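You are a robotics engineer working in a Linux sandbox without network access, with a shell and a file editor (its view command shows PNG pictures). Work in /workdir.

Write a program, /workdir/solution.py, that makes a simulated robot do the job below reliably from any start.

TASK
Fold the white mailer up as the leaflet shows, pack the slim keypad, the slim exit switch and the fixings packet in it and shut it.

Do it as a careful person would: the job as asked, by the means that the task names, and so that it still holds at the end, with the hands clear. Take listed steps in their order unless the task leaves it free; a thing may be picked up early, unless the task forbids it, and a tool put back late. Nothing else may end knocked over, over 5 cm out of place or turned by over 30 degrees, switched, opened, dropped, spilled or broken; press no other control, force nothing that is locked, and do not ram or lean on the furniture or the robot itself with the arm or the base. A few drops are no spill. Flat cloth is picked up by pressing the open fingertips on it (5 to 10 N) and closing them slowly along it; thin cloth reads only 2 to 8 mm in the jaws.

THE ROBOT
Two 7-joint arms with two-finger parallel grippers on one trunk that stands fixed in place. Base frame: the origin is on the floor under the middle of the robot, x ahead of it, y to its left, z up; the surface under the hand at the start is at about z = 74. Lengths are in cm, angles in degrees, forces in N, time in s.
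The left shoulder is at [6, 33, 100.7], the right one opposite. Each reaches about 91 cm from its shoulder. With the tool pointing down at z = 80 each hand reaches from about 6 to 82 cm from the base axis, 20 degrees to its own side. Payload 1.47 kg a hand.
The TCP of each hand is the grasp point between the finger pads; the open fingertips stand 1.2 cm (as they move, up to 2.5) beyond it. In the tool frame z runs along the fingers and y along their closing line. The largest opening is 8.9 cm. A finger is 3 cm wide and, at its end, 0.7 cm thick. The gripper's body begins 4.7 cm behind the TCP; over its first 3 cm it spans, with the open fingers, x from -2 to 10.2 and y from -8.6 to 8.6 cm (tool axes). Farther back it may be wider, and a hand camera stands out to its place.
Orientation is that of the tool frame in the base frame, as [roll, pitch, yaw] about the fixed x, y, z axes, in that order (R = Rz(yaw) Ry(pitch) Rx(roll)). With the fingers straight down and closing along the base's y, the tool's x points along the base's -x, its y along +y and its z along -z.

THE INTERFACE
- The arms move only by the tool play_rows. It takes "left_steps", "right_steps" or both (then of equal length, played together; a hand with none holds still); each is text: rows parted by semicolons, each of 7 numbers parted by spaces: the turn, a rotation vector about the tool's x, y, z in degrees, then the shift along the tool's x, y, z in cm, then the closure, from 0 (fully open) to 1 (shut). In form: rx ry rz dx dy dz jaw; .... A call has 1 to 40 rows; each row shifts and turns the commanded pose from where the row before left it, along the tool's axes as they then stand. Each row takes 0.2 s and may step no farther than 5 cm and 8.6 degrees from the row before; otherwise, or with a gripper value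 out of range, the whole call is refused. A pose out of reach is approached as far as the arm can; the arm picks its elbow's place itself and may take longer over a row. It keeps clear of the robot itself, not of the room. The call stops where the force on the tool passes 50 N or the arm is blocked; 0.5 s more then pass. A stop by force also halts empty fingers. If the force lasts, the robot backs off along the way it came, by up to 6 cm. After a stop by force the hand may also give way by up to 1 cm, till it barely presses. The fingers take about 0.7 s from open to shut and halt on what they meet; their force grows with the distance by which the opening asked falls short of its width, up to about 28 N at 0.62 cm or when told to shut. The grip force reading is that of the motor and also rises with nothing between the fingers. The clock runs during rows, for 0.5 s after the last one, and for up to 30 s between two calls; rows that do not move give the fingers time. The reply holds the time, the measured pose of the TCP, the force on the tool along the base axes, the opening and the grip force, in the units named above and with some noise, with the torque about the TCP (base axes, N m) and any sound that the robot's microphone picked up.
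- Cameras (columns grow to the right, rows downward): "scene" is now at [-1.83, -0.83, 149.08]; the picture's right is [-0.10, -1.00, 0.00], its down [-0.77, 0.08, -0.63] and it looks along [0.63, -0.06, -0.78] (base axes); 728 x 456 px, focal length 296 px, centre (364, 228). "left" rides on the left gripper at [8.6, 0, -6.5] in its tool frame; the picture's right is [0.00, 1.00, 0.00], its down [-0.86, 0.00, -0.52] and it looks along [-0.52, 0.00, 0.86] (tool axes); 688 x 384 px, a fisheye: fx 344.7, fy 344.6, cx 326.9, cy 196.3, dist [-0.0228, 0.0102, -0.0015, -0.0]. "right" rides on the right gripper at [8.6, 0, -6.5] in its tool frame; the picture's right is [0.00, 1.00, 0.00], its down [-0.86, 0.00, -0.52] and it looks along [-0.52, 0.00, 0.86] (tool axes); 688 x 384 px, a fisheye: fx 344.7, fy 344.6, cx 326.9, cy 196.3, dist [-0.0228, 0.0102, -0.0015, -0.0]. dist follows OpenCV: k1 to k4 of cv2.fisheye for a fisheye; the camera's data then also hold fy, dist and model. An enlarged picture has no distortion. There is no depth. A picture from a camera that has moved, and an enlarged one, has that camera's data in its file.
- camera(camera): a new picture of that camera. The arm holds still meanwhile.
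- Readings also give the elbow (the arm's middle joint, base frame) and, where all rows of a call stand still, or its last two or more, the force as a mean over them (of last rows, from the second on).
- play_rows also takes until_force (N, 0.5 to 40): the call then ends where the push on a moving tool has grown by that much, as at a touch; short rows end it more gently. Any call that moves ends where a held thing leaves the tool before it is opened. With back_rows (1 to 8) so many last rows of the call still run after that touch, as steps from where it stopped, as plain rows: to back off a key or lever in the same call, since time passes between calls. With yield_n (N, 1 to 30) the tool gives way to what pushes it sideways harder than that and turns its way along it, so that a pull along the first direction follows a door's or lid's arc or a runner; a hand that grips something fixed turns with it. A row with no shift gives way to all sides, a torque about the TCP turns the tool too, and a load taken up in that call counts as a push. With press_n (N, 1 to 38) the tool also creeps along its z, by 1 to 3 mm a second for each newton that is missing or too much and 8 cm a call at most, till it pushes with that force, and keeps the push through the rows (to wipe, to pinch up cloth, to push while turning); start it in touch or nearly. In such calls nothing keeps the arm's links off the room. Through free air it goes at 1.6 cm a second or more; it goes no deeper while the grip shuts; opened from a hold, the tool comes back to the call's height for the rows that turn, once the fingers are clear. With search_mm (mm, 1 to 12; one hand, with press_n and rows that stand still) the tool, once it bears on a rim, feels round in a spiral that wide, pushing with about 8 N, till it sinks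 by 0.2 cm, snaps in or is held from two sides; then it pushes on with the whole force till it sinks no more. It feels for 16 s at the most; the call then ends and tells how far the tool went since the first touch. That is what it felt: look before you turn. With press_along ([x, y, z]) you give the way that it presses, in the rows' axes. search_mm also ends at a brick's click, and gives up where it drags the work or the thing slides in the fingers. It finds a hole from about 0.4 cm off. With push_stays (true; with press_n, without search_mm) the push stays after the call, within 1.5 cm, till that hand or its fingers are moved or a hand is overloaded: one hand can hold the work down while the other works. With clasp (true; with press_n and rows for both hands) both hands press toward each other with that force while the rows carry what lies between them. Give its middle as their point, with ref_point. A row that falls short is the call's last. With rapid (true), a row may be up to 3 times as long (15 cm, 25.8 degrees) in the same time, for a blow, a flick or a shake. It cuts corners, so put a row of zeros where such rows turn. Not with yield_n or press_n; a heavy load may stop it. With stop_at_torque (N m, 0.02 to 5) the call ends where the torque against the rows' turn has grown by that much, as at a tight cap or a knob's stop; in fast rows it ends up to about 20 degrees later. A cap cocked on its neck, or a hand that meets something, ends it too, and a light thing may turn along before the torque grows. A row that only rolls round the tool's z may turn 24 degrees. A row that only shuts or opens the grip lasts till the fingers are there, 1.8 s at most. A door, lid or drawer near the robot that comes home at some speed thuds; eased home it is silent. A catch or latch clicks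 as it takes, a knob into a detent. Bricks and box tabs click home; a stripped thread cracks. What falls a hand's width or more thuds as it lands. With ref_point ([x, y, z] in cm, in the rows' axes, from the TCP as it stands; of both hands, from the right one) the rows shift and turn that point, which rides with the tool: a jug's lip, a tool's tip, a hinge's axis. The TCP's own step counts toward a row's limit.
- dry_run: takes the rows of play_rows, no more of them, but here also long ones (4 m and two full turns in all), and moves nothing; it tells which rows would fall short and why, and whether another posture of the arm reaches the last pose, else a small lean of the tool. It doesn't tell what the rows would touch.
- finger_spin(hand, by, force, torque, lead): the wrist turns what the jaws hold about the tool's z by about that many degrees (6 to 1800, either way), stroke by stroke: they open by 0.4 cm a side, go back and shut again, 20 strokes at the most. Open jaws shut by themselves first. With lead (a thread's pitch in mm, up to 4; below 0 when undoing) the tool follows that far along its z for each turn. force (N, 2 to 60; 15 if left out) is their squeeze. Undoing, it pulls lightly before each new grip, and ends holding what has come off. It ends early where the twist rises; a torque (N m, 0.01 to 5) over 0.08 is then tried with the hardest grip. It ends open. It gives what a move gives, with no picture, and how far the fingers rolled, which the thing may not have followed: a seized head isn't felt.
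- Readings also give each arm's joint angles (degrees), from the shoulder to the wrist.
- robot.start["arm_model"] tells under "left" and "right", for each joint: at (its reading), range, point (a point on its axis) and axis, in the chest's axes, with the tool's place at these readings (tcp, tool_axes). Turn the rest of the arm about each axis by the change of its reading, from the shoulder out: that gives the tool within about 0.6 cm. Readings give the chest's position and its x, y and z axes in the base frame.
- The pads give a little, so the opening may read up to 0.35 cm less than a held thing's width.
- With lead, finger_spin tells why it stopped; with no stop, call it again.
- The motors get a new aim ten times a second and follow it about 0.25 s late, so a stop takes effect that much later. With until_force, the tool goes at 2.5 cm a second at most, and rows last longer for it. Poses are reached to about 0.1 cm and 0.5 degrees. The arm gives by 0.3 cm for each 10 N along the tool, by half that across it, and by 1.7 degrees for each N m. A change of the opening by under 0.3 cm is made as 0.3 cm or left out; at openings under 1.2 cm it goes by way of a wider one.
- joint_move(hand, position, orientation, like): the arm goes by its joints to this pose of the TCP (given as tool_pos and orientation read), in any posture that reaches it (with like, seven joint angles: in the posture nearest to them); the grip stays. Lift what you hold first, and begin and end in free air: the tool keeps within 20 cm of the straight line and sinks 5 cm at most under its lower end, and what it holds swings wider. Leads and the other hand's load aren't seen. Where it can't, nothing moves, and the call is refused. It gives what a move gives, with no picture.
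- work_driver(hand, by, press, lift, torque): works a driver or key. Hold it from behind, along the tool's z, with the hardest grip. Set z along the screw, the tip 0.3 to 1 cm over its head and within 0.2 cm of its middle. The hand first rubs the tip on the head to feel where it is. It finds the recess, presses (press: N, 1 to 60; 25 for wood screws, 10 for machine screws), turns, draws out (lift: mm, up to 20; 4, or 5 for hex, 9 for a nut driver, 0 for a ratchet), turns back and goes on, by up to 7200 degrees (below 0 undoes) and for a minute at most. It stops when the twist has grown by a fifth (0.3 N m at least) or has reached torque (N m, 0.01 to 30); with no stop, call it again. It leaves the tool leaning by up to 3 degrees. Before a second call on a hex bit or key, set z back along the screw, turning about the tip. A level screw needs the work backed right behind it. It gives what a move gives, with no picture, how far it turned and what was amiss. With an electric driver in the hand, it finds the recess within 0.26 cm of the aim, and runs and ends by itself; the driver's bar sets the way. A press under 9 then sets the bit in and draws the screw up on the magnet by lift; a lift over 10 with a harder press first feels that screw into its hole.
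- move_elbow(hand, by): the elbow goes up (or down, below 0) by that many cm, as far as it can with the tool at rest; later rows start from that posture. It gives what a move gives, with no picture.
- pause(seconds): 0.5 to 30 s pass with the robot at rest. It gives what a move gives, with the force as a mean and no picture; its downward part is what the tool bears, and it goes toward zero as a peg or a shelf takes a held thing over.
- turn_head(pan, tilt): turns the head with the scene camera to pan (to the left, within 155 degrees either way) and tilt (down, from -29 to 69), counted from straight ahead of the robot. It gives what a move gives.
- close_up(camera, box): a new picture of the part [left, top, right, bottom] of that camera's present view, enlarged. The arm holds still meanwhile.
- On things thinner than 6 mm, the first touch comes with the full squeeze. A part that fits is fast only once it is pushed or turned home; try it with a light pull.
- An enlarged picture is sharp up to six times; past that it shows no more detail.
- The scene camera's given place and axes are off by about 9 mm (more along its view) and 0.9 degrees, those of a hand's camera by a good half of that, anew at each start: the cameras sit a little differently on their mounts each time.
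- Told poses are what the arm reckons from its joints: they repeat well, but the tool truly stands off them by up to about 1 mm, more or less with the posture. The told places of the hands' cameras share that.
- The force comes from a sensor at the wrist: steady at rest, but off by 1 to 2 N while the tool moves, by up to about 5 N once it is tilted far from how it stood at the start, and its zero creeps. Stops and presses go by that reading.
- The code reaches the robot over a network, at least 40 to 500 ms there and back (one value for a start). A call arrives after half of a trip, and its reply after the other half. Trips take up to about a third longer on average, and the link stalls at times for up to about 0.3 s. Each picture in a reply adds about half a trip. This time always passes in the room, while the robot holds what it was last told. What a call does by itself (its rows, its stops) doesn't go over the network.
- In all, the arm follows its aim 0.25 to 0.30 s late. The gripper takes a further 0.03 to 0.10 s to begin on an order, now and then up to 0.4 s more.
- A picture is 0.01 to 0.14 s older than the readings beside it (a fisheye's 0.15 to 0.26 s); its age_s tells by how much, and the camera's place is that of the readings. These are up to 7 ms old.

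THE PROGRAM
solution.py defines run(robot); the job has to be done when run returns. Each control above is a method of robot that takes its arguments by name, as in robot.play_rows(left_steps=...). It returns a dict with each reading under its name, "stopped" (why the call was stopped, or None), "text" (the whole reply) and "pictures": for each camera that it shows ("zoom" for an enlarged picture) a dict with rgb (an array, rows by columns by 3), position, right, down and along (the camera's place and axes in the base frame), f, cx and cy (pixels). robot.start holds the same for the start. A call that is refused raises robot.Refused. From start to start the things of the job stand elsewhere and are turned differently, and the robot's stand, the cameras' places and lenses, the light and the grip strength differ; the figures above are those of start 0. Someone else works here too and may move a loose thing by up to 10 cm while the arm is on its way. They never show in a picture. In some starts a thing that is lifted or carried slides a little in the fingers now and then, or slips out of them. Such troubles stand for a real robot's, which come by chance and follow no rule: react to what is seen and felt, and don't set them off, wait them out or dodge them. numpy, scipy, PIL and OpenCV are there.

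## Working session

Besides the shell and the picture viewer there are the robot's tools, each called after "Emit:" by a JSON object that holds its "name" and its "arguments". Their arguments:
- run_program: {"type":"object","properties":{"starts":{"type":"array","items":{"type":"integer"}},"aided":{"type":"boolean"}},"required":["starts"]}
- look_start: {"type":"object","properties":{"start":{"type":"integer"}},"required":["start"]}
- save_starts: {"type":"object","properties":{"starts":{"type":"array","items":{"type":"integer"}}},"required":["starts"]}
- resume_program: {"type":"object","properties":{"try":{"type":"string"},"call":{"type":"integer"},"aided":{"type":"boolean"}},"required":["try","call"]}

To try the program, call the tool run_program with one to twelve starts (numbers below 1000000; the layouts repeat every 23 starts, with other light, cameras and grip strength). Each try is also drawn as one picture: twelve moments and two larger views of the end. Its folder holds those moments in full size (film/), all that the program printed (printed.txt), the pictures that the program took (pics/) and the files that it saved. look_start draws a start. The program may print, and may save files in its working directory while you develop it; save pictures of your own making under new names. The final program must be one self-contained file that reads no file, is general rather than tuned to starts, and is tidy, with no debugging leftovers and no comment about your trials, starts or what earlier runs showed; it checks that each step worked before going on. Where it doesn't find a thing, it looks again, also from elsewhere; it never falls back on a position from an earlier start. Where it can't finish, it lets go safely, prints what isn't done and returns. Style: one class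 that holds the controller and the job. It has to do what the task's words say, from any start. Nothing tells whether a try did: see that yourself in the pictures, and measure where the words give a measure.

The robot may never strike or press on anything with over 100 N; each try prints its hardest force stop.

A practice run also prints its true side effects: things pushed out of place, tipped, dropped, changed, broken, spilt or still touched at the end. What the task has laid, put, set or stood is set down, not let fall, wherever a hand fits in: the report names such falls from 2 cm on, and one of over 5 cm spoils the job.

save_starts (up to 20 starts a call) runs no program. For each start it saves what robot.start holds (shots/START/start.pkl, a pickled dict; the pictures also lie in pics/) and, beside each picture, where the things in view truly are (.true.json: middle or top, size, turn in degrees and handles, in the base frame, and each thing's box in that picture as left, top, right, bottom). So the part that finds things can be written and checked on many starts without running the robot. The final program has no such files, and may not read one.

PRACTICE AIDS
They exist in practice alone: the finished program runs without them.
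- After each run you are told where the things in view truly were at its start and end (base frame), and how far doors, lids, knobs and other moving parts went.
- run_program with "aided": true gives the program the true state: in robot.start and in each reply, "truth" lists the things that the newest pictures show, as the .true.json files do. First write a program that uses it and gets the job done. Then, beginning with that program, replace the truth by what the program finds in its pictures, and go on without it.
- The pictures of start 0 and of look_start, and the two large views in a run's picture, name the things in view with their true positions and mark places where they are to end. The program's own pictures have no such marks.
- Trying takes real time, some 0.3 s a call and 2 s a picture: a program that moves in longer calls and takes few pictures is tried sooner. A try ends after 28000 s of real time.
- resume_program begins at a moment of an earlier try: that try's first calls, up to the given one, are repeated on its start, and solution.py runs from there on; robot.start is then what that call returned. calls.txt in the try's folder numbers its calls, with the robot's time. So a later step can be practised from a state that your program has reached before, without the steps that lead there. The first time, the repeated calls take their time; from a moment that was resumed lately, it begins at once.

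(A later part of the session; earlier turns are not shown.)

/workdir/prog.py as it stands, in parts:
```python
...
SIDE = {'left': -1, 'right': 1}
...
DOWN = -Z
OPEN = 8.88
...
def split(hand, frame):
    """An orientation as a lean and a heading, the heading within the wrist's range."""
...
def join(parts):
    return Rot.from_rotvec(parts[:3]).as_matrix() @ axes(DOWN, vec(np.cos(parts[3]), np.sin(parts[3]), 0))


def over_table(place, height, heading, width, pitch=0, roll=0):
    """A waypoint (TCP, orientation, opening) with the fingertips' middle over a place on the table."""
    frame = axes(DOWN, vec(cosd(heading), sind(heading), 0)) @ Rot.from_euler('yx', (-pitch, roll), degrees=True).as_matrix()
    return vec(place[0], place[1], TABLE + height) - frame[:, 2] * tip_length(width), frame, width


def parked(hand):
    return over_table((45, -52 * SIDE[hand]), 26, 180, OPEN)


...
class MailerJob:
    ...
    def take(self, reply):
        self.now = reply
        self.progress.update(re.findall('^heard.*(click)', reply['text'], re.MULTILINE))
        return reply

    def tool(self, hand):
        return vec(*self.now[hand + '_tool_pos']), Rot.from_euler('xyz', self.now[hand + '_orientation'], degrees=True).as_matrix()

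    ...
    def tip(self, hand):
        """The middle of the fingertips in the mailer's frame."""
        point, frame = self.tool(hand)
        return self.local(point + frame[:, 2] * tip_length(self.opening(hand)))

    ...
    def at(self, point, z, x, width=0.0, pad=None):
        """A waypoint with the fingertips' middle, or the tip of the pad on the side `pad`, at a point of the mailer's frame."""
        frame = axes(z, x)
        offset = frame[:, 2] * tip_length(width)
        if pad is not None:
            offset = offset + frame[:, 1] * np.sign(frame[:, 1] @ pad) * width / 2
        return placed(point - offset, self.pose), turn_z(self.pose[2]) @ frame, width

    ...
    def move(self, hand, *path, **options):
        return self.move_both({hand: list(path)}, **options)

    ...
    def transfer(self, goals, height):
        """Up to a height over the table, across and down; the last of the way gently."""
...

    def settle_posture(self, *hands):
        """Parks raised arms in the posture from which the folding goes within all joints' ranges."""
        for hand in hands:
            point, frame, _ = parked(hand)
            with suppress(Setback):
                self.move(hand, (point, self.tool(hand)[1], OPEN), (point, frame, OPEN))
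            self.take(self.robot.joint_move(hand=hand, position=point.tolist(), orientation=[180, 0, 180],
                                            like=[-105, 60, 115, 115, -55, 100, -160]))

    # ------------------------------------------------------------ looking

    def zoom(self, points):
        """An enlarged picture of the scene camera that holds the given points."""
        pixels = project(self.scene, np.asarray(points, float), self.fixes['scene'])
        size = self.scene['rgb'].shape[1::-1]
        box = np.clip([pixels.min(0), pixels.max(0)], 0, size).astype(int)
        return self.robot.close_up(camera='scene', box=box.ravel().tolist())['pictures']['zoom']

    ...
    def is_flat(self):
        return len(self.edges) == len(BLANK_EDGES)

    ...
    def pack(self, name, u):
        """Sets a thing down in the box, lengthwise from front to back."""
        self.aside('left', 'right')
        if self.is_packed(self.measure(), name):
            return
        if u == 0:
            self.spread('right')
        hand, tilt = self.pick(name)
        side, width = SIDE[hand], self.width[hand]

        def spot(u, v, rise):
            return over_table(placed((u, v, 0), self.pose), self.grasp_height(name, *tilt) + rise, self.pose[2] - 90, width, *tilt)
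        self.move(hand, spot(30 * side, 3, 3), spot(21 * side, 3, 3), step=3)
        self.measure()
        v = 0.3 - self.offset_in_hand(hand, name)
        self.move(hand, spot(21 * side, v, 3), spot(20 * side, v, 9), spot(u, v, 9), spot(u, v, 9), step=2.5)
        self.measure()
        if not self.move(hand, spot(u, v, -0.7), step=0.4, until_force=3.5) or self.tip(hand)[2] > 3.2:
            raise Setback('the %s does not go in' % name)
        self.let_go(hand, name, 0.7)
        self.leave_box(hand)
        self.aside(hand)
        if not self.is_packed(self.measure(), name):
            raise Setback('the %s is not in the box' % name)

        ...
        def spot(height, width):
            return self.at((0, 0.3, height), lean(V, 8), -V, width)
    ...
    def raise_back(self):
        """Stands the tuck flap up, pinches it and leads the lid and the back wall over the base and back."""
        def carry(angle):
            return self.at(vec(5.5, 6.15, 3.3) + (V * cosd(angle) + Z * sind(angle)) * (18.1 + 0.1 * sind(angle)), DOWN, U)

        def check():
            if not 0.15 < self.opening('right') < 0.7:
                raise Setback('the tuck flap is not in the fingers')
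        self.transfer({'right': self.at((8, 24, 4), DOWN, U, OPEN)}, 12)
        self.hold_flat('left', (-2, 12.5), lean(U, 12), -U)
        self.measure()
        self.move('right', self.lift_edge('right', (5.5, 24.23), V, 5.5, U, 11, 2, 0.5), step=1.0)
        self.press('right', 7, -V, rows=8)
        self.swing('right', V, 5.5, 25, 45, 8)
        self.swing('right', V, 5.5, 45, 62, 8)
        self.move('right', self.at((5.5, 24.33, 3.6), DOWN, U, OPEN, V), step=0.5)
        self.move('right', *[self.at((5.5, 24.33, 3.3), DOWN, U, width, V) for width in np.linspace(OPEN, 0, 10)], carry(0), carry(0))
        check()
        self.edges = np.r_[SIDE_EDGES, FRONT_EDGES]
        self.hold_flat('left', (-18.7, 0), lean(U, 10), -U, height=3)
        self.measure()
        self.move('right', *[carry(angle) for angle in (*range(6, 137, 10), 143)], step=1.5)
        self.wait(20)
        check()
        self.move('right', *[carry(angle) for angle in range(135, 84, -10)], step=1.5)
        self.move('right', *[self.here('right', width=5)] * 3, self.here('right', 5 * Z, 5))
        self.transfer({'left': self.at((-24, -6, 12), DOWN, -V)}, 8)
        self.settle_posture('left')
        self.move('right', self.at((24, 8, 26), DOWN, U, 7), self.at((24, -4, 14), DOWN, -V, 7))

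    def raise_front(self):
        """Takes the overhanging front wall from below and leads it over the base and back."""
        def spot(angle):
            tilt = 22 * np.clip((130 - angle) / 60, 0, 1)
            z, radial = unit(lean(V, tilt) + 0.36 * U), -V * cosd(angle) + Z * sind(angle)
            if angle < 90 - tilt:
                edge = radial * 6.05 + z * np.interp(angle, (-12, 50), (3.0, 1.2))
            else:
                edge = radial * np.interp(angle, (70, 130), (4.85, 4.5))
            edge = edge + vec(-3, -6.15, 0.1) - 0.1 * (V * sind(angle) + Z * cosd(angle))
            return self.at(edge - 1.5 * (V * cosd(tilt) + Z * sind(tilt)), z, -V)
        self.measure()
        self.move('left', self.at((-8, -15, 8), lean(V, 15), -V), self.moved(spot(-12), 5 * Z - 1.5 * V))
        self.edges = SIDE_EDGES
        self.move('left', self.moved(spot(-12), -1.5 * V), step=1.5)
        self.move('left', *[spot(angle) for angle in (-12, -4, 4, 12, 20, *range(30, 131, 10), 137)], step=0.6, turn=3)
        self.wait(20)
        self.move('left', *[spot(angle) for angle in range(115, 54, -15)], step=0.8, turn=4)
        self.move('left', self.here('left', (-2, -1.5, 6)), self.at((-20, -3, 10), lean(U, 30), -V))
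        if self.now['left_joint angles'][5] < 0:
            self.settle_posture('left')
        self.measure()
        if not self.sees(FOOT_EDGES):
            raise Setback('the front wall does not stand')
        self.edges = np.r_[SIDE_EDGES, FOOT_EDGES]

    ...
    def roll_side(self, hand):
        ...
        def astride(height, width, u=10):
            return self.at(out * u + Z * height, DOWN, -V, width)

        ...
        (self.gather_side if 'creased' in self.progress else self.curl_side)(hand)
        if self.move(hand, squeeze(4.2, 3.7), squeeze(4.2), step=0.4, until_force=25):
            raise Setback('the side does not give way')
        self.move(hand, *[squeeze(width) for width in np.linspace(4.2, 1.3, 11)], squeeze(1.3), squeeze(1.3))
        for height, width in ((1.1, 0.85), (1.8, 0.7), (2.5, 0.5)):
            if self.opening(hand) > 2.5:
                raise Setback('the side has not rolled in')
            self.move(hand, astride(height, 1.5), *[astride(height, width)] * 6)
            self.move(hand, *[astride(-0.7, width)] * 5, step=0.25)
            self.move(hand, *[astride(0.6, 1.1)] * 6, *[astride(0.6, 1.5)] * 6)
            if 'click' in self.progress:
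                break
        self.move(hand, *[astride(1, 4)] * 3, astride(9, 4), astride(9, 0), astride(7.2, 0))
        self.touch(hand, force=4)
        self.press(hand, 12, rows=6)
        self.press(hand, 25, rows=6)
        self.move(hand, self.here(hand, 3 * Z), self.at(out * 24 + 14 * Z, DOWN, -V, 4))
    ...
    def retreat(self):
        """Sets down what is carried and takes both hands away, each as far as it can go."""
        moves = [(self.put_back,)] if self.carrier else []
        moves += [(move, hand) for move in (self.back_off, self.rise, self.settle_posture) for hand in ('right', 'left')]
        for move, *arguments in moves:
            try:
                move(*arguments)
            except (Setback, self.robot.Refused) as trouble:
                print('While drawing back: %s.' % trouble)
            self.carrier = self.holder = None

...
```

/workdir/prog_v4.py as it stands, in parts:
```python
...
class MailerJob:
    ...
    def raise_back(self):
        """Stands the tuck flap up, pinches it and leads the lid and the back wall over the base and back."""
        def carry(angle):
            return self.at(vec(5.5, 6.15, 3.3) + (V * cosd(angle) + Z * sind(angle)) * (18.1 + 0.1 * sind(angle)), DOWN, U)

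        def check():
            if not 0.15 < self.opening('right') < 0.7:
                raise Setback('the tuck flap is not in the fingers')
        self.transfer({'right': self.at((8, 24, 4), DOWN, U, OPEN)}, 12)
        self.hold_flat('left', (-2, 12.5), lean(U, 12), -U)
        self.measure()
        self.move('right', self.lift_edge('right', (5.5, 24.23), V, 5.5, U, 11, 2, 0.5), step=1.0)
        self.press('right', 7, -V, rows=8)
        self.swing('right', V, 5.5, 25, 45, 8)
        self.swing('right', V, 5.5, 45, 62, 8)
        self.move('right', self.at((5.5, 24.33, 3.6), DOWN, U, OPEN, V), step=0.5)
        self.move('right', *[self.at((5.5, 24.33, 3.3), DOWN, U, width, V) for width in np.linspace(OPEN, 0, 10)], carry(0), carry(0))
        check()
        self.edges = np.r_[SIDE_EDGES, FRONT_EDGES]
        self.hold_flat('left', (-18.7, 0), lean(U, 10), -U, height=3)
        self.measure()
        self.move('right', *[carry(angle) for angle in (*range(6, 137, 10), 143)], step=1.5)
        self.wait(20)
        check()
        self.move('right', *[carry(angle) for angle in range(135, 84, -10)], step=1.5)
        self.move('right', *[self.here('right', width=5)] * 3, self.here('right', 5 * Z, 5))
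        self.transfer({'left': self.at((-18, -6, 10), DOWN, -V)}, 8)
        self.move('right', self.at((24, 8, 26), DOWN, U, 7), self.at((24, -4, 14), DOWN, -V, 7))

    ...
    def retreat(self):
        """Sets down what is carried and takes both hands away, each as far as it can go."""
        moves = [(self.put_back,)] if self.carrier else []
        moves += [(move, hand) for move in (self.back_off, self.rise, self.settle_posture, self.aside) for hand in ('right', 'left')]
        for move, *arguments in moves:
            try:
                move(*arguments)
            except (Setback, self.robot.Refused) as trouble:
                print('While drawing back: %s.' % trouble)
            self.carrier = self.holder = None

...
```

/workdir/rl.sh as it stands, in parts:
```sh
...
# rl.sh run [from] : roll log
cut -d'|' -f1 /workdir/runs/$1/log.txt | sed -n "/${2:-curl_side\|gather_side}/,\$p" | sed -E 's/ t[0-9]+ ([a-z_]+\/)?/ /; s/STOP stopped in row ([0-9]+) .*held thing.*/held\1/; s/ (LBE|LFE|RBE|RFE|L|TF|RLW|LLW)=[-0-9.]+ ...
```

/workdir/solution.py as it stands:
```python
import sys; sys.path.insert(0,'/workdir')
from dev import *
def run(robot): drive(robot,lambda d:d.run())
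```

```bash
cd /workdir && python3 summ.py 066 | grep -E '^##|^   !' | cut -c1-150; cat > branch.py <<'E'
import sys,glob,re
for d in sorted(glob.glob('runs/%s_*'%sys.argv[1])):
    out=[];fl=[];cur={'L':None,'R':None}
    for l in open(d+'/log.txt'):
        if l.startswith('STEP'): out.append(''.join('?' if cur[h] is None else '+' if cur[h][1]>0 else '-' for h in 'LR'))
        elif l[0].isdigit() and '|' in l:
            hs=re.findall(r' ([LR])\[',l); q=list(map(float,l.split('|')[1].replace('q','').split()))
            for i,h in enumerate(hs):
                n=q[7*i:7*i+7]
                if cur[h] and n[5]<0<=cur[h][5] and 'flap' not in l: fl.append(h+l.split()[2].split('/')[-1][-14:])
                cur[h]=n
    print(d[5:],' '.join(out),fl)
E
python3 branch.py 066; cut -c1-200 runs/066_start49/log.txt
```

```text
## 066_start34 ['443', 't1200', 'clear_hands:1065'] cal  u 0.01 v 0.07 yaw -0.6 worst [0.15, 0.1, -0.6] measfail 0 strokes 2 parks 1
   ! 160 t441 raise_front/settle_posture:458 left hand OOR: row 9 (row 9: joint 1, 6 at its end (1 is at the shoulder); short by 1.2 cm and 0.0 degree
   ! JUMP slim exit switch [61.9, -40.3, 74.8] -> [56.6, -36.1, 74.8] yaw 90.0 tilt 0 <330 pack/pick:622
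   ! RETREAT Setback('the fingers came down on the exit switch') <332 retreat/back_off:813
## 066_start44 ['461', 't1144', 'clear_hands:1065'] cal  u -0.01 v 0.03 yaw -0.2 worst [0.18, 0.11, -0.8] measfail 0 strokes 3 parks 1
   ! JUMP slim exit switch [70.0, -30.4, 74.8] -> [74.0, -34.7, 74.8] yaw -70.0 tilt 0 <30 clear_table/pick:622
   ! JUMP slim exit switch [74.0, -34.7, 74.8] -> [75.5, -36.5, 74.8] yaw -64.0 tilt 0 <31 clear_table/pick:623
   ! RETREAT Setback('the exit switch is not in the fingers') <33 retreat/back_off:813
   ! 35 t74 retreat/rise:1133 right hand OOR: row 5 (row 5: the arm is stretched; short by 2.3 cm and 0.0 degrees)
   ! 197 t479 raise_front/settle_posture:458 left hand OOR: row 9 (row 9: joint 1, 6 at its end (1 is at the shoulder); short by 1.0 cm and 0.0 degree
## 066_start49 ['1', 't3', 'settle_posture:458'] cal - worst  measfail 0 strokes 0 parks 0
## 066_start50 ['522', 't1204', 'clear_hands:1065'] cal  u -0.01 v -0.02 yaw -0.5 worst [0.12, -0.11, -0.6] measfail 0 strokes 3 parks 0
   ! 147 t379 raise_front/settle_posture:458 left hand OOR: row 10 (row 10: joint 1, 6 at its end (1 is at the shoulder); short by 4.0 cm and 0.0 degr
   ! RETREAT Setback('the thing has slipped from the fingers') <301 retreat/back_off:813
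   ! RETREAT Setback('the thing has slipped from the fingers') <324 retreat/back_off:813
   ! 401 t923 pack:701 STOP stopped in row 23 (right hand): the force on the tool passed its limit at 50 N (the readin
   ! RETREAT Setback('stopped in row 23 (right hand): the force on the tool passed its limit at 50 N (the readings are from after the stop); the comma
   ! JUMP fixings packet [67.1, -40.4, 74.8] -> [73.8, -42.9, 74.8] yaw 92.0 tilt 0 <430 pack/pick:622
   ! RETREAT Setback('the fixings packet is not in the fingers') <433 retreat/back_off:813
## 066_start51 ['446', 't1097', 'clear_hands:1065'] cal  u 0.07 v 0.02 yaw -0.3 worst [0.26, -0.07, 0.4] measfail 0 strokes 2 parks 1
   ! 163 t409 raise_front/settle_posture:458 left hand OOR: row 10 (row 10: joint 1, 6 at its end (1 is at the shoulder); short by 3.6 cm and 0.0 degr
   ! JUMP slim exit switch [69.6, -40.4, 74.8] -> [70.8, -46.4, 74.8] yaw 88.0 tilt 0 <333 pack/pick:622
   ! RETREAT Setback('the fingers came down on the exit switch') <335 retreat/back_off:813
## 066_start52 ['449', 't1186', 'clear_hands:1065'] cal  u 0.01 v -0.15 yaw 0.0 worst [0.14, -0.22, -0.5] measfail 1 strokes 2 parks 1
   ! JUMP fixings packet [77.4, -32.4, 74.8] -> [72.1, -29.2, 74.8] yaw -168.0 tilt 0 <27 clear_table/pick:622
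   ! JUMP fixings packet [72.1, -29.2, 74.8] -> [70.0, -27.9, 74.8] yaw -168.0 tilt 0 <28 clear_table/pick:623
   ! RETREAT Setback('the fixings packet is not in the fingers') <30 retreat/back_off:813
   ! 173 t454 raise_front/settle_posture:458 left hand OOR: row 10 (row 10: joint 1, 6 at its end (1 is at the shoulder); short by 3.8 cm and 0.0 degr
## 066_start53 ['422', 't1132', 'clear_hands:1065'] cal  u 0.06 v 0.11 yaw -0.1 worst [0.23, 0.16, 0.5] measfail 1 strokes 3 parks 1
## 066_start60 ['445', 't1140', 'clear_hands:1065'] cal  u 0.08 v -0.01 yaw 0.2 worst [0.2, -0.15, -0.5] measfail 2 strokes 2 parks 1
   ! JUMP white mailer [55.3, -2.8, 74.1] -> [52.3, -0.1, 74.1] yaw -119.0 tilt 0 <26 pick/drag:589
   ! JUMP fixings packet [87.2, -21.6, 74.8] -> [77.6, -21.5, 74.8] yaw 126.0 tilt 0 <26 pick/drag:589
   ! JUMP white mailer [52.2, -0.1, 74.1] -> [48.5, 4.9, 74.2] yaw -131.0 tilt 0 <30 pick/drag:589
   ! JUMP fixings packet [77.6, -21.5, 74.8] -> [67.9, -21.5, 74.8] yaw 126.0 tilt 0 <30 pick/drag:589
   ! 156 t399 raise_front/settle_posture:458 left hand OOR: row 9 (row 9: joint 1, 6 at its end (1 is at the shoulder); short by 1.2 cm and 0.0 degree
   ! 248 t644 roll_side:1002 heard: click, click STOP stopped in row 9 (right hand): the force on the tool passed its limit at 56 N (the reading
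   ! RETREAT Setback('stopped in row 9 (right hand): the force on the tool passed its limit at 56 N (the readings are from after the stop); the comman
## 066_start61 ['428', 't1047', 'clear_hands:1065'] cal  u -0.15 v 0.06 yaw -0.2 worst [-0.1, -0.11, -0.7] measfail 0 strokes 3 parks 1
066_start34 ++ ++ +- ++ ++ ++ +- +- +- +- +- +- +- ++ ++ +- -+ -- -- ['Laise_front:878']
066_start44 ++ ++ +- ++ ++ ++ +- +- +- +- +- +- +- +- +- +- -- -+ -- ['Laise_front:878']
066_start49  []
066_start50 ++ ++ +- ++ ++ ++ +- +- +- +- +- +- ++ ++ ++ +- -+ -- -- ['Laise_front:878']
066_start51 ++ ++ +- ++ ++ ++ +- +- +- +- +- +- +- ++ ++ +- -+ -- -- ['Laise_front:878']
066_start52 ++ ++ +- ++ ++ ++ +- +- +- +- +- +- +- +- +- +- -- -+ -+ ['Laise_front:878']
066_start53 ++ ++ +- ++ ++ ++ +- +- +- +- +- +- +- +- +- +- -- -+ -+ ['Laise_front:878']
066_start60 ++ ++ +- ++ ++ ++ +- +- +- ++ ++ ++ ++ ++ ++ ++ -+ -- -- ['Laise_front:878']
066_start61 ++ ++ +- ++ ++ ++ ++ ++ ++ ++ ++ ++ ++ ++ ++ +- -+ -- -+ []
1 t3 settle_posture:458 L[-36.9 -29.1 25.9] F[0.2 0.1 0.0] w8.87 g0 M 50.3 5.3 -121.8  |  q64 -42 -70 116 -39 84 -174
```

```bash
cd /workdir && F='s/ t[0-9]+ ([a-z_]+\/)?/ /; s/ (BW|FW|LBE|LFE|RBE|RFE|L|TF|RLW|LLW)=[-0-9.]+//g; s/ M [-0-9. ]+ / /; s/STOP stopped in/STOP/'; cut -d'|' -f1 runs/066_start60/log.txt | awk '$1>=244 && $1<=250' | sed -E "$F" | cut -c1-140; for s in 34 44 50 51 52 53 61; do grep 'roll_side:1002' runs/066_start$s/log.txt | cut -d'|' -f1 | sed -E 's/.* ([LR])\[\S+ \S+ (\S+)\] F\[(.*)\] w(\S+) g(\S+).*/\1 z\2 F[\3] w\4;/' | tr '\n' ' '; echo; done; cut -d'|' -f1 runs/066_start50/log.txt | awk '($1>=392 && $1<=403) || /INHAND/' | sed -E "$F" | cut -c1-140 | tail -16
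```

```text
244 curl_side:968 R[9.5 -0.1 5.1] F[-0.2 -0.1 3.6] w6.09 g1 RIW=31 ROW=85 RWT=83 
245 roll_side:995 R[8.6 -0.1 1.0] F[-1.3 0.1 0.8] w4.20 g1 RIW=53 RWT=95 
246 roll_side:997 R[9.7 0.0 1.1] F[-4.7 0.4 0.6] w1.48 g6 RIW=103 RWT=71 
247 roll_side:1001 R[9.9 -0.0 1.1] F[-2.9 0.7 0.0] w0.95 g7 RIW=109 RWT=72 
248 roll_side:1002 R[10.0 0.1 0.3] F[-0.2 -0.6 1.3] w0.92 g3 RIW=100 RWT=81 heard: click, click STOP row 9 (right hand): the force on the to
249 back_off:813 R[10.0 0.1 10.4] F[-0.1 0.1 0.1] w4.52 g0 RIW=99 RWT=81 
250 back_off:813 L[-9.9 -0.0 10.4] F[0.2 -0.1 -0.2] w4.49 g0 RIW=99 RWT=81 
R z0.2 F[6.5 -5.9 25.0] w1.08; L z0.2 F[-8.5 -1.5 19.4] w1.08; 
R z0.4 F[0.4 -2.7 0.7] w0.96; R z0.3 F[9.9 -12.5 28.5] w0.91; L z0.3 F[-12.1 -3.3 22.6] w0.91; 
R z0.3 F[5.3 -7.4 29.3] w1.08; L z0.3 F[-12.8 -3.7 21.8] w0.96; 
R z0.3 F[6.7 -4.9 26.1] w0.96; L z0.3 F[-13.1 -2.9 21.4] w1.05; 
R z0.3 F[10.9 -6.3 26.0] w1.08; R z0.3 F[13.7 -5.8 22.7] w0.96; R z0.4 F[14.6 -4.5 17.5] w0.96; L z0.3 F[-13.7 -4.6 26.4] w1.08; L z0.3 F[-15.7 -10.1 23.8] w1.00; 
R z0.3 F[4.2 -6.7 27.0] w1.08; R z0.3 F[6.6 -7.9 25.6] w0.91; L z0.3 F[-11.9 -5.5 25.7] w1.08; 
R z0.3 F[12.3 -5.4 22.9] w0.92; L z0.3 F[-10.4 -7.2 22.3] w1.04; 
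   INHAND seen -0.40
   INHAND true [ 0.   -0.29  0.3 ] yaw -179.43798643370644 tilt 0
   INHAND seen -0.45
392 pick:623 R[32.6 23.1 1.1] F[-0.2 0.1 0.3] w7.64 g0 
393 pick:625 R[32.7 23.1 0.5] F[-0.3 0.3 0.2] w4.56 g12 
394 pick:629 R[32.6 23.1 3.4] F[-0.3 0.1 -0.6] w4.56 g10 
395 pack:696 R[21.0 2.9 3.6] F[-0.4 0.3 -0.4] w4.56 g11 LIW=86 
   INHAND true [0.03 0.08 0.42] yaw -179.441653276708 tilt 0
397 wait:349 L[-60.2 2.3 26.0] F[-0.1 -0.2 0.0] w8.88 g0 R[21.0 2.9 3.6] F[-0.2 0.2 -0.3] w4.56 g10 LIW=86 
   INHAND seen 0.05
399 pack:699 R[-0.0 0.3 9.5] F[-0.1 0.6 -0.1] w4.56 g12 LIW=86 LWT=93 
401 pack:701 R[0.0 0.1 1.3] F[-0.4 0.3 -0.2] w4.56 g11 LIW=86 LWT=93 STOP row 23 (right hand): the force on the tool passed its limit at 50 
402 leave_box:724 R[21.1 0.1 9.5] F[-0.5 0.2 -0.1] w4.56 g11 LWT=93 
403 transfer:448 R[32.5 23.2 3.4] F[-0.5 0.6 -0.2] w4.56 g10 
   INHAND true [0.01 0.15 0.08] yaw -179.41575601378855 tilt 1
   INHAND seen -0.20
```

```bash
cd /workdir && python3 - <<'E'
s=open('prog.py').read()
def rep(a,b,n=1):
    global s
    assert s.count(a)==n,(a,s.count(a))
    s=s.replace(a,b)
a=s.index('    def settle_posture(self'); b=s.index('    # ------------------------------------------------------------ looking')
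s=s[:a]+'''    def settle_posture(self, *hands):
        """Brings raised arms into the posture from which the folding goes within all joints' ranges, well away from a standing lid."""
        for hand in hands:
            for distance in (32, 40, 26) if self.is_flat() else (52, 46, 40, 32):
                point, frame, _ = parked(hand, distance)
                with suppress(Setback):
                    self.move(hand, (point, self.tool(hand)[1], OPEN), (point, frame, OPEN))
                with suppress(self.robot.Refused):
                    self.take(self.robot.joint_move(hand=hand, position=point.tolist(), orientation=[180, 0, 180],
                                                    like=[-95, 55, 115, 120, -50, 95, -150]))
                    break

'''+s[b:]
rep('''def parked(hand):
    return over_table((45, -52 * SIDE[hand]), 26, 180, OPEN)''','''def parked(hand, distance=52):
    return over_table((45, -distance * SIDE[hand]), 26, 180, OPEN)''')
rep('''        self.transfer({'left': self.at((-24, -6, 12), DOWN, -V)}, 8)
        self.settle_posture('left')
''','''        self.transfer({'left': self.at((-18, -6, 10), DOWN, -V)}, 8)
''')
rep('''        if self.now['left_joint angles'][5] < 0:
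            self.settle_posture('left')
''','''        self.settle_posture('left')
''')
rep("self.move(hand, *[astride(-0.7, width)] * 5, step=0.25)","self.move(hand, *[astride(-0.5, width)] * 6, step=0.2, until_force=30)")
rep('''        if not self.move(hand, spot(u, v, -0.7), step=0.4, until_force=3.5) or self.tip(hand)[2] > 3.2:
''','''        touched = any(self.move(hand, spot(u, v, rise), step=step, until_force=3.5) for rise, step in ((1.5, 0.4), (-0.8, 0.2)))
        if not touched or self.tip(hand)[2] > 3.2:
''')
rep("(self.back_off, self.rise, self.settle_posture)","(self.back_off, self.rise, self.settle_posture, self.aside)")
open('prog.py','w').write(s)
E
python3 -m pyflakes prog.py 2>/dev/null; cp prog.py solution.py; cp prog.py prog_v5.py
```

```text
(no output)
```

```bash
cd /workdir && diff prog.py solution.py && wc -l solution.py && sed -n 1,400p solution.py
```

```text
1195 solution.py
"""Folds a roll-end mailer from its flat blank, packs three things in it and shuts it.

The mailer's frame has its origin in the middle of the base panel, on the table: u runs to the right,
v towards the lid and z up. `side` is +1 for the right half and -1 for the left. Lengths are in cm,
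angles in degrees, forces in N.
"""
import re
from contextlib import suppress

import cv2
import numpy as np
from scipy.ndimage import gaussian_filter1d, map_coordinates
from scipy.optimize import least_squares
from scipy.spatial.transform import Rotation as Rot

SIDE = {'left': -1, 'right': 1}
OTHER = {'left': 'right', 'right': 'left'}
SHOULDER = {'left': (6, 33, 100.7), 'right': (6, -33, 100.7)}
U, V, Z = np.eye(3)
DOWN = -Z
OPEN = 8.88
TABLE = 74.0
ITEMS = {'keypad': (4.4, 9.6), 'exit switch': (4.2, 8.6), 'fixings packet': (4.6, 7.0)}
HALF_OUTLINE = [(0, -12.2), (10, -12.2), (13.6, -11.95), (15.7, -10.6), (15.7, -6.3), (16.4, -6.3), (16.6, -5.9),
                (23, -5.55), (23, 5.55), (16.6, 5.9), (16.4, 6.3), (15.7, 6.3), (15.7, 10.55), (13.6, 11.9), (9.3, 12.2),
                (11, 13.1), (14.4, 17.5), (14.4, 21.8), (9.2, 23.5), (8.7, 24.3), (8.7, 28), (7, 29.7)]
OUTLINE = np.array(HALF_OUTLINE + [(-u, v) for u, v in HALF_OUTLINE[:0:-1]])
PIVOT = np.array([0.0, 6.0])
BENCH_Y = -7.0
MARKS = {'keypad': ('dark', 12), 'exit switch': ('green', 2), 'fixings packet': ('orange', 5)}
GLOSSY = {'keypad': 1.3, 'exit switch': 1.3}  # up to this height their sides mirror the wood
TRIES = 6


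class Setback(Exception):
    """A step has not worked."""


# ---------------------------------------------------------------- geometry

def vec(*numbers):
    return np.array(numbers, float)


def unit(v):
    return np.asarray(v, float) / np.linalg.norm(v)


def sind(angle):
    return np.sin(np.radians(angle))


def cosd(angle):
    return np.cos(np.radians(angle))


def wrap(angle):
    return (angle + 180) % 360 - 180


def turn_z(angle):
    return Rot.from_euler('z', angle, degrees=True).as_matrix()


def placed(points, pose):
    """Points of the mailer's frame in the base frame, for a pose (x, y, yaw) of the mailer."""
    return np.asarray(points, float) @ turn_z(pose[2]).T + (pose[0], pose[1], TABLE)


def axes(z, x):
    z = unit(z)
    x = unit(x - z * np.dot(x, z))
    return np.c_[x, np.cross(z, x), z]


def lean(direction, angle):
    """A tool axis that points down, with the fingertips leading in a direction."""
    return DOWN * cosd(angle) + direction * sind(angle)


def ray(angle):
    """The direction of a panel that has tipped from upright towards the front of the box."""
    return Z * cosd(angle) - V * sind(angle)


def tip_length(width):
    """How far the fingertips stand beyond the TCP."""
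    return np.sqrt(5.5 ** 2 - (width / 2 - 0.9) ** 2) - 3.004


def split(hand, frame):
    """An orientation as a lean and a heading, the heading within the wrist's range."""
    axis = np.cross(DOWN, frame[:, 2])
    tilt = axis / max(np.linalg.norm(axis), 1e-9) * np.arccos(np.clip(-frame[2, 2], -1, 1))
    x = Rot.from_rotvec(-tilt).apply(frame[:, 0])
    middle = 45 * SIDE[hand]
    return np.r_[tilt, np.radians(middle + wrap(np.degrees(np.arctan2(x[1], x[0])) - middle))]


def join(parts):
    return Rot.from_rotvec(parts[:3]).as_matrix() @ axes(DOWN, vec(np.cos(parts[3]), np.sin(parts[3]), 0))


def over_table(place, height, heading, width, pitch=0, roll=0):
    """A waypoint (TCP, orientation, opening) with the fingertips' middle over a place on the table."""
    frame = axes(DOWN, vec(cosd(heading), sind(heading), 0)) @ Rot.from_euler('yx', (-pitch, roll), degrees=True).as_matrix()
    return vec(place[0], place[1], TABLE + height) - frame[:, 2] * tip_length(width), frame, width


def parked(hand, distance=52):
    return over_table((45, -distance * SIDE[hand]), 26, 180, OPEN)


def stretch(hand, waypoint):
    """How much of its length the arm needs for a waypoint, as a fraction."""
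    point, frame, _ = waypoint
    arm = point - 26.5 * frame[:, 2] - SHOULDER[hand]
    along = arm @ frame[:, 2]
    return np.hypot(along, np.linalg.norm(arm - along * frame[:, 2]) - 7.6) / 62.5


# ---------------------------------------------------------------- pictures

def edge_points(*edges):
    """Rows of (point, outward direction, run) along edges of the mailer's right half, and their mirror images."""
    rows = []
    for start, end, out in edges:
        run = vec(*end) - start
        rows += [(p, unit(out), unit(run)) for p in np.linspace(start, end, 2 + int(np.linalg.norm(run) / 0.4))]
    return np.r_[rows, np.array(rows) * (-1, 1, 1)]


def flat(start, end):
    return (*start, 0.2), (*end, 0.2), (end[1] - start[1], start[0] - end[0], 0)


SIDE_EDGES = edge_points(flat((17.2, -5.86), (22.5, -5.57)), flat((23, -1.6), (23, 1.6)), flat((22.5, 5.58), (17.2, 5.87)))
FRONT_EDGES = edge_points(flat((1.7, -12.2), (9.5, -12.2)), flat((15.72, -10.2), (15.72, -6.8)))
BACK_EDGES = edge_points(flat((15.72, 6.8), (15.72, 10.2)), flat((14.39, 18), (14.39, 21.3)), flat((13.9, 21.92), (10, 23.26)),
                         flat((8.73, 24.8), (8.73, 27.6)), flat((6.2, 29.68), (0.3, 29.68)))
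BLANK_EDGES = np.r_[SIDE_EDGES, FRONT_EDGES, BACK_EDGES]
FOOT_EDGES = edge_points(((0.2, -6.25, 0.05), (9.4, -6.25, 0.05), (0, -1, -1)))
RIM_EDGES = edge_points(((10.42, -5.5, 6.25), (10.42, 4.5, 6.25), U))


def project(picture, points, fix):
    """Pixels of points of the base frame; `fix` is the camera's mounting error (turn, shift)."""
    seen = (points - picture['position']) @ np.c_[picture['right'], picture['down'], picture['along']]
    x, y, z = np.moveaxis((seen - fix[3:]) @ Rot.from_rotvec(fix[:3], degrees=True).as_matrix(), -1, 0)
    if picture.get('model') == 'fisheye':
        radius = np.hypot(x, y) + 1e-9
        angle = np.arctan2(radius, z)
        scale = angle * np.polyval([*picture['dist'][::-1], 1], angle ** 2) / radius
    else:
        scale = 1 / np.maximum(z, 1e-3)
    return np.stack([picture['cx'] + picture['f'] * scale * x, picture['cy'] + picture.get('fy', picture['f']) * scale * y], -1)


def tones(rgb):
    red, green, blue = np.moveaxis(np.log(rgb.astype(np.float32) + 4), -1, 0)
    return np.stack([red - green, green - blue, green], -1)


def wood_tone(picture):
    whole = tones(picture['rgb'][::4, ::4])
    warm = whole[(whole[..., 0] + whole[..., 1] > 0.48) & (whole[..., 2] > 3.8)]
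    if not len(warm):
        raise Setback('the table is not in view')
    return np.median(warm, 0)


def whiteness(picture):
    """An image that is near 0 on wood, lit or shaded, and near 1 on the white card."""
    red, yellow, bright = wood_tone(picture)
    return picture['rgb'] @ vec(-np.exp(-red - yellow), 0, 1) * 1.35 / np.exp(bright)


def colours(picture, fix, points, last_row=None):
    """Colour classes at a table of points of the base frame, told apart by how they differ from the wood."""
    pixels = project(picture, points, fix).astype(np.float32)
    rgb = cv2.GaussianBlur(picture['rgb'], (0, 0), 0.7)
    seen = (pixels >= 0).all(-1) & (pixels < (rgb.shape[1] - 1, last_row or rgb.shape[0] - 1)).all(-1)
    red, yellow, bright = np.moveaxis(tones(cv2.remap(rgb, pixels, None, cv2.INTER_LINEAR)) - wood_tone(picture), -1, 0)
    plain = red + yellow < -0.35
    wood = (abs(red) < 0.16) & ~plain
    classes = dict(wood=wood, lit_wood=wood & (bright > -0.3), green=red < -0.6, orange=red > 0.22,
                   dark=plain & (bright < -0.6), light=plain & (bright >= -0.6))
    return {name: (mask & seen).astype(np.float32) for name, mask in classes.items()}


def lattice(low, high, cell, height=0.0):
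    """A level table of points, with its rows along the first axis."""
    first, second = np.meshgrid(np.arange(low[0], high[0], cell), np.arange(low[1], high[1], cell), indexing='ij')
    return np.dstack([first, second, np.full(first.shape, height)])


def plan_view(picture, fix, low, high, height, cell, last_row=None):
    points = lattice(low, high, cell, TABLE + height)
    return dict(colours(picture, fix, points, last_row), grid=points[..., :2], cell=cell)


def filled(shape, polygons):
    """A mask of polygons whose corners are given as (row, column)."""
    mask = np.zeros(shape, np.uint8)
    for corners in polygons:
        cv2.fillPoly(mask, [np.round(corners[:, ::-1] * 16).astype(np.int32)], 1, shift=4)
    return mask


def match(view, inside, around, polygon, angles, allowed=1):
    """The best (score, place, angle) for a polygon that is filled with one map and ringed by another."""
    cell, best = view['cell'], (-np.inf, None, None)
    half = int((np.linalg.norm(polygon, axis=1).max() + 1.5) / cell)
    ring = cv2.getStructuringElement(cv2.MORPH_ELLIPSE, (2 * int(1.2 / cell) + 1,) * 2)
    for angle in angles:
        body = filled((2 * half + 1,) * 2, [polygon @ turn_z(angle)[:2, :2].T / cell + half])
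        score = allowed * sum(cv2.filter2D(image, -1, mask / np.float32(mask.sum()), borderType=cv2.BORDER_CONSTANT)
                              for image, mask in ((inside, body), (around, cv2.dilate(body, ring) - body)))
        cell_at = np.unravel_index(score.argmax(), score.shape)
        if score[cell_at] > best[0]:
            best = score[cell_at], view['grid'][cell_at], angle
    return best


def rectangle(length, width):
    return vec(length, width) / 2 * [(1, 1), (-1, 1), (-1, -1), (1, -1)]


def match_item(view, name, angles, allowed=1):
    """The place of a thing and the direction of its long side, or None."""
    label = view['light'] * cv2.morphologyEx(view['orange'], cv2.MORPH_CLOSE, np.ones((2 * int(2 / view['cell']) + 1,) * 2))
    inside, around = {'keypad': (1.25 * view['dark'], -1.5 * view['dark']),
                      'exit switch': (0.9 * view['light'] + 2 * view['green'], -view['light'] - view['orange']),
                      'fixings packet': (1.4 * view['orange'] + 0.45 * view['light'] + 0.8 * label, -1.4 * (view['orange'] + label))}[name]
    score, place, angle = match(view, inside, around, rectangle(*ITEMS[name][::-1]), angles, allowed)
    return (place, angle) if score > 0.6 else None


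def match_blank(view):
    score, place, yaw = match(view, view['light'] - view['wood'], view['wood'] - 0.5 * view['light'],
                              OUTLINE - PIVOT, range(-180, 180, 3))
    if score < 0.9:
        raise Setback('the flat mailer is not in view')
    return vec(*place - turn_z(yaw)[:2, :2] @ PIVOT, yaw)


def find_edges(picture, fix, edges, pose, reach):
    """Where the white card ends near its expected edges: the edge points, their pixels and weights from pixels to cm."""
    steps = np.linspace(-reach - 0.4, reach + 0.4, 61)
    pixels = project(picture, placed(edges[:, None, 0] + steps[:, None] * edges[:, None, 1], pose), fix)
    white = map_coordinates(whiteness(picture), [pixels[..., 1], pixels[..., 0]], order=1, cval=np.nan)
    pitch = np.median(np.linalg.norm(pixels[:, 31] - pixels[:, 30], axis=1))
    fall = -gaussian_filter1d(white, max(1.0, 1 / pitch), order=1)
    span = int(np.ceil(0.35 / (steps[1] - steps[0])))
    rows = np.flatnonzero(np.isfinite(white).all(1))
    k = fall[rows, span:-span].argmax(1) + span
    before, peak, after = (fall[rows, k + i] for i in (-1, 0, 1))
    offset = np.interp(k + 0.5 * (before - after) / np.minimum(before + after - 2 * peak, -1e-9), np.arange(61), steps)
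    good = (white[rows, k - span] > 1.3 * white[rows, k + span].clip(0) + 0.2) & (peak >= np.maximum(before, after))
    edges = edges[rows[good]]
    spots = edges[:, 0] + offset[good, None] * edges[:, 1]
    pixel, out, run = (project(picture, placed(spots + d, pose), fix) for d in (0, 0.1 * edges[:, 1], 0.1 * edges[:, 2]))
    across = (run - pixel)[:, ::-1] * (1, -1)
    return edges, pixel, across * 0.1 / np.sum(across * (out - pixel), 1, keepdims=True)


def misses(picture, fix, found, pose):
    edges, pixel, weight = found
    return np.sum((project(picture, placed(edges[:, 0], pose), fix) - pixel) * weight, 1)


def adjust(views, pose, fixes, free=(), scatter=0.08):
    """The mailer's pose, and the errors of the cameras in `free`, that best suit views (camera, picture, found edges)."""
    def unpack(x):
        return x[:3], {**fixes, **dict(zip(free, x[3:].reshape(-1, 6)))}

    def residuals(x):
        trial, fix = unpack(x)
        miss = np.concatenate([misses(picture, fix[camera], found, trial) for camera, picture, found in views]) / scatter
        return np.r_[scatter * np.sign(miss) * np.sqrt(np.log1p(miss ** 2)), 0.12 * x[3:], 0.02 * (x[:3] - pose)]
    return unpack(least_squares(residuals, np.concatenate([pose, *[fixes[camera] for camera in free]]), max_nfev=40).x)


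def align(camera, picture, edges, pose, fixes, free=(), reaches=(1.6, 0.7, 0.35)):
    """Draws the model's edges onto those of one picture; gives the pose, the camera errors and the edges that agree."""
    for reach in reaches:
        found = find_edges(picture, fixes[camera], edges, pose, reach)
        pose, fixes = adjust([(camera, picture, found)], pose, fixes, free, reach / 5)
    good = abs(misses(picture, fixes[camera], found, pose)) < 0.15
    return pose, fixes, [part[good] for part in found]


def search(picture, fix, edges, pose):
    """The pose, within a wide range around a given one, at which the edges best part the card from its ground."""
    white = cv2.GaussianBlur(whiteness(picture).clip(0, 0.5), (0, 0), 1.5)
    shifts, best = lattice((-13, -13), (13, 13), 0.5).reshape(-1, 1, 3), (-np.inf, None)
    for turn in range(-36, 37, 3):
        inner, outer = (cv2.remap(white, project(picture, placed(edges[::2, 0] + gap * edges[::2, 1], pose + (0, 0, turn)) + shifts, fix)
                                  .astype(np.float32), None, cv2.INTER_LINEAR) for gap in (-0.6, 0.6))
        score = (inner - outer).mean(1)
        if score.max() > best[0]:
            best = score.max(), pose + shifts[score.argmax(), 0] + (0, 0, turn)
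    return best[1]


class MailerJob:
    """The controller of the two arms, and the job."""

    def __init__(self, robot):
        self.robot = robot
        self.now = robot.start
        self.scene = robot.start['pictures']['scene']
        self.width = {hand: min(self.now[hand + '_width'], OPEN) for hand in SIDE}
        self.fixes = {camera: np.zeros(6) for camera in ('scene', 'left', 'right')}
        self.pose = vec(0, 0, 0)
        self.edges = BLANK_EDGES
        self.calibrated = False
        self.bench = None
        self.holder = None
        self.carrier = None
        self.origin = None
        self.progress = set()

    # ------------------------------------------------------------ readings

    def take(self, reply):
        self.now = reply
        self.progress.update(re.findall('^heard.*(click)', reply['text'], re.MULTILINE))
        return reply

    def tool(self, hand):
        return vec(*self.now[hand + '_tool_pos']), Rot.from_euler('xyz', self.now[hand + '_orientation'], degrees=True).as_matrix()

    def local(self, point):
        return (point - placed((0, 0, 0), self.pose)) @ turn_z(self.pose[2])

    def tip(self, hand):
        """The middle of the fingertips in the mailer's frame."""
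        point, frame = self.tool(hand)
        return self.local(point + frame[:, 2] * tip_length(self.opening(hand)))

    def force(self, hand):
        return vec(*self.now[hand + '_contact_force']) @ turn_z(self.pose[2])

    def opening(self, hand):
        return self.now[hand + '_width']

    def wait(self, seconds):
        self.take(self.robot.pause(seconds=seconds))

    # ------------------------------------------------------------ motion

    def at(self, point, z, x, width=0.0, pad=None):
        """A waypoint with the fingertips' middle, or the tip of the pad on the side `pad`, at a point of the mailer's frame."""
        frame = axes(z, x)
        offset = frame[:, 2] * tip_length(width)
        if pad is not None:
            offset = offset + frame[:, 1] * np.sign(frame[:, 1] @ pad) * width / 2
        return placed(point - offset, self.pose), turn_z(self.pose[2]) @ frame, width

    def moved(self, waypoint, by):
        return waypoint[0] + turn_z(self.pose[2]) @ by, *waypoint[1:]

    def here(self, hand, by=(0, 0, 0), width=None):
        return self.moved((*self.tool(hand), self.width[hand] if width is None else width), by)

    def is_at(self, hand, waypoint):
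        point, frame = self.tool(hand)
        return np.linalg.norm(point - waypoint[0]) < 0.8 and np.trace(frame.T @ waypoint[1]) > 1 + 2 * cosd(4)

    def subdivide(self, paths, step, turn):
        """Equally many poses for each hand, none farther from the one before than a step and a turn."""
        last = {hand: self.here(hand) for hand in paths}
        poses = {hand: [] for hand in paths}
        for i in range(max(map(len, paths.values()))):
            goal = {hand: path[min(i, len(path) - 1)] for hand, path in paths.items()}
            ends = {hand: (split(hand, last[hand][1]), split(hand, goal[hand][1])) for hand in paths}
            size = max(max(np.linalg.norm(goal[hand][0] - last[hand][0]) / step,
                           np.degrees(np.linalg.norm((b - a)[:3]) + abs(b - a)[3]) / turn) for hand, (a, b) in ends.items())
            for t in np.linspace(0, 1, max(1, int(np.ceil(size - 1e-6))) + 1)[1:]:
                for hand, (a, b) in ends.items():
                    point, width = ((1 - t) * last[hand][k] + t * goal[hand][k] for k in (0, 2))
                    poses[hand].append((point, join(a + t * (b - a)), width))
            last = goal
        return poses

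    def rows(self, hand, poses):
        point, frame = self.tool(hand)
        rows = []
        for goal, turned, width in poses:
            row = *Rot.from_matrix(frame.T @ turned).as_rotvec(degrees=True), *(goal - point) @ frame, np.clip(1 - width / OPEN, 0, 1)
            rows.append(' '.join('%.4f' % number for number in row))
            point, frame = goal, turned
        return ';'.join(rows)

    def move_both(self, paths, step=4.0, turn=8.0, **options):
        """Plays paths of waypoints; True if a touch that was asked for ended them."""
        while all(paths.values()):
            poses = self.subdivide(paths, step, turn)
            reply = self.take(self.robot.play_rows(**{hand + '_steps': self.rows(hand, poses[hand][:40]) for hand in poses}, **options))
```

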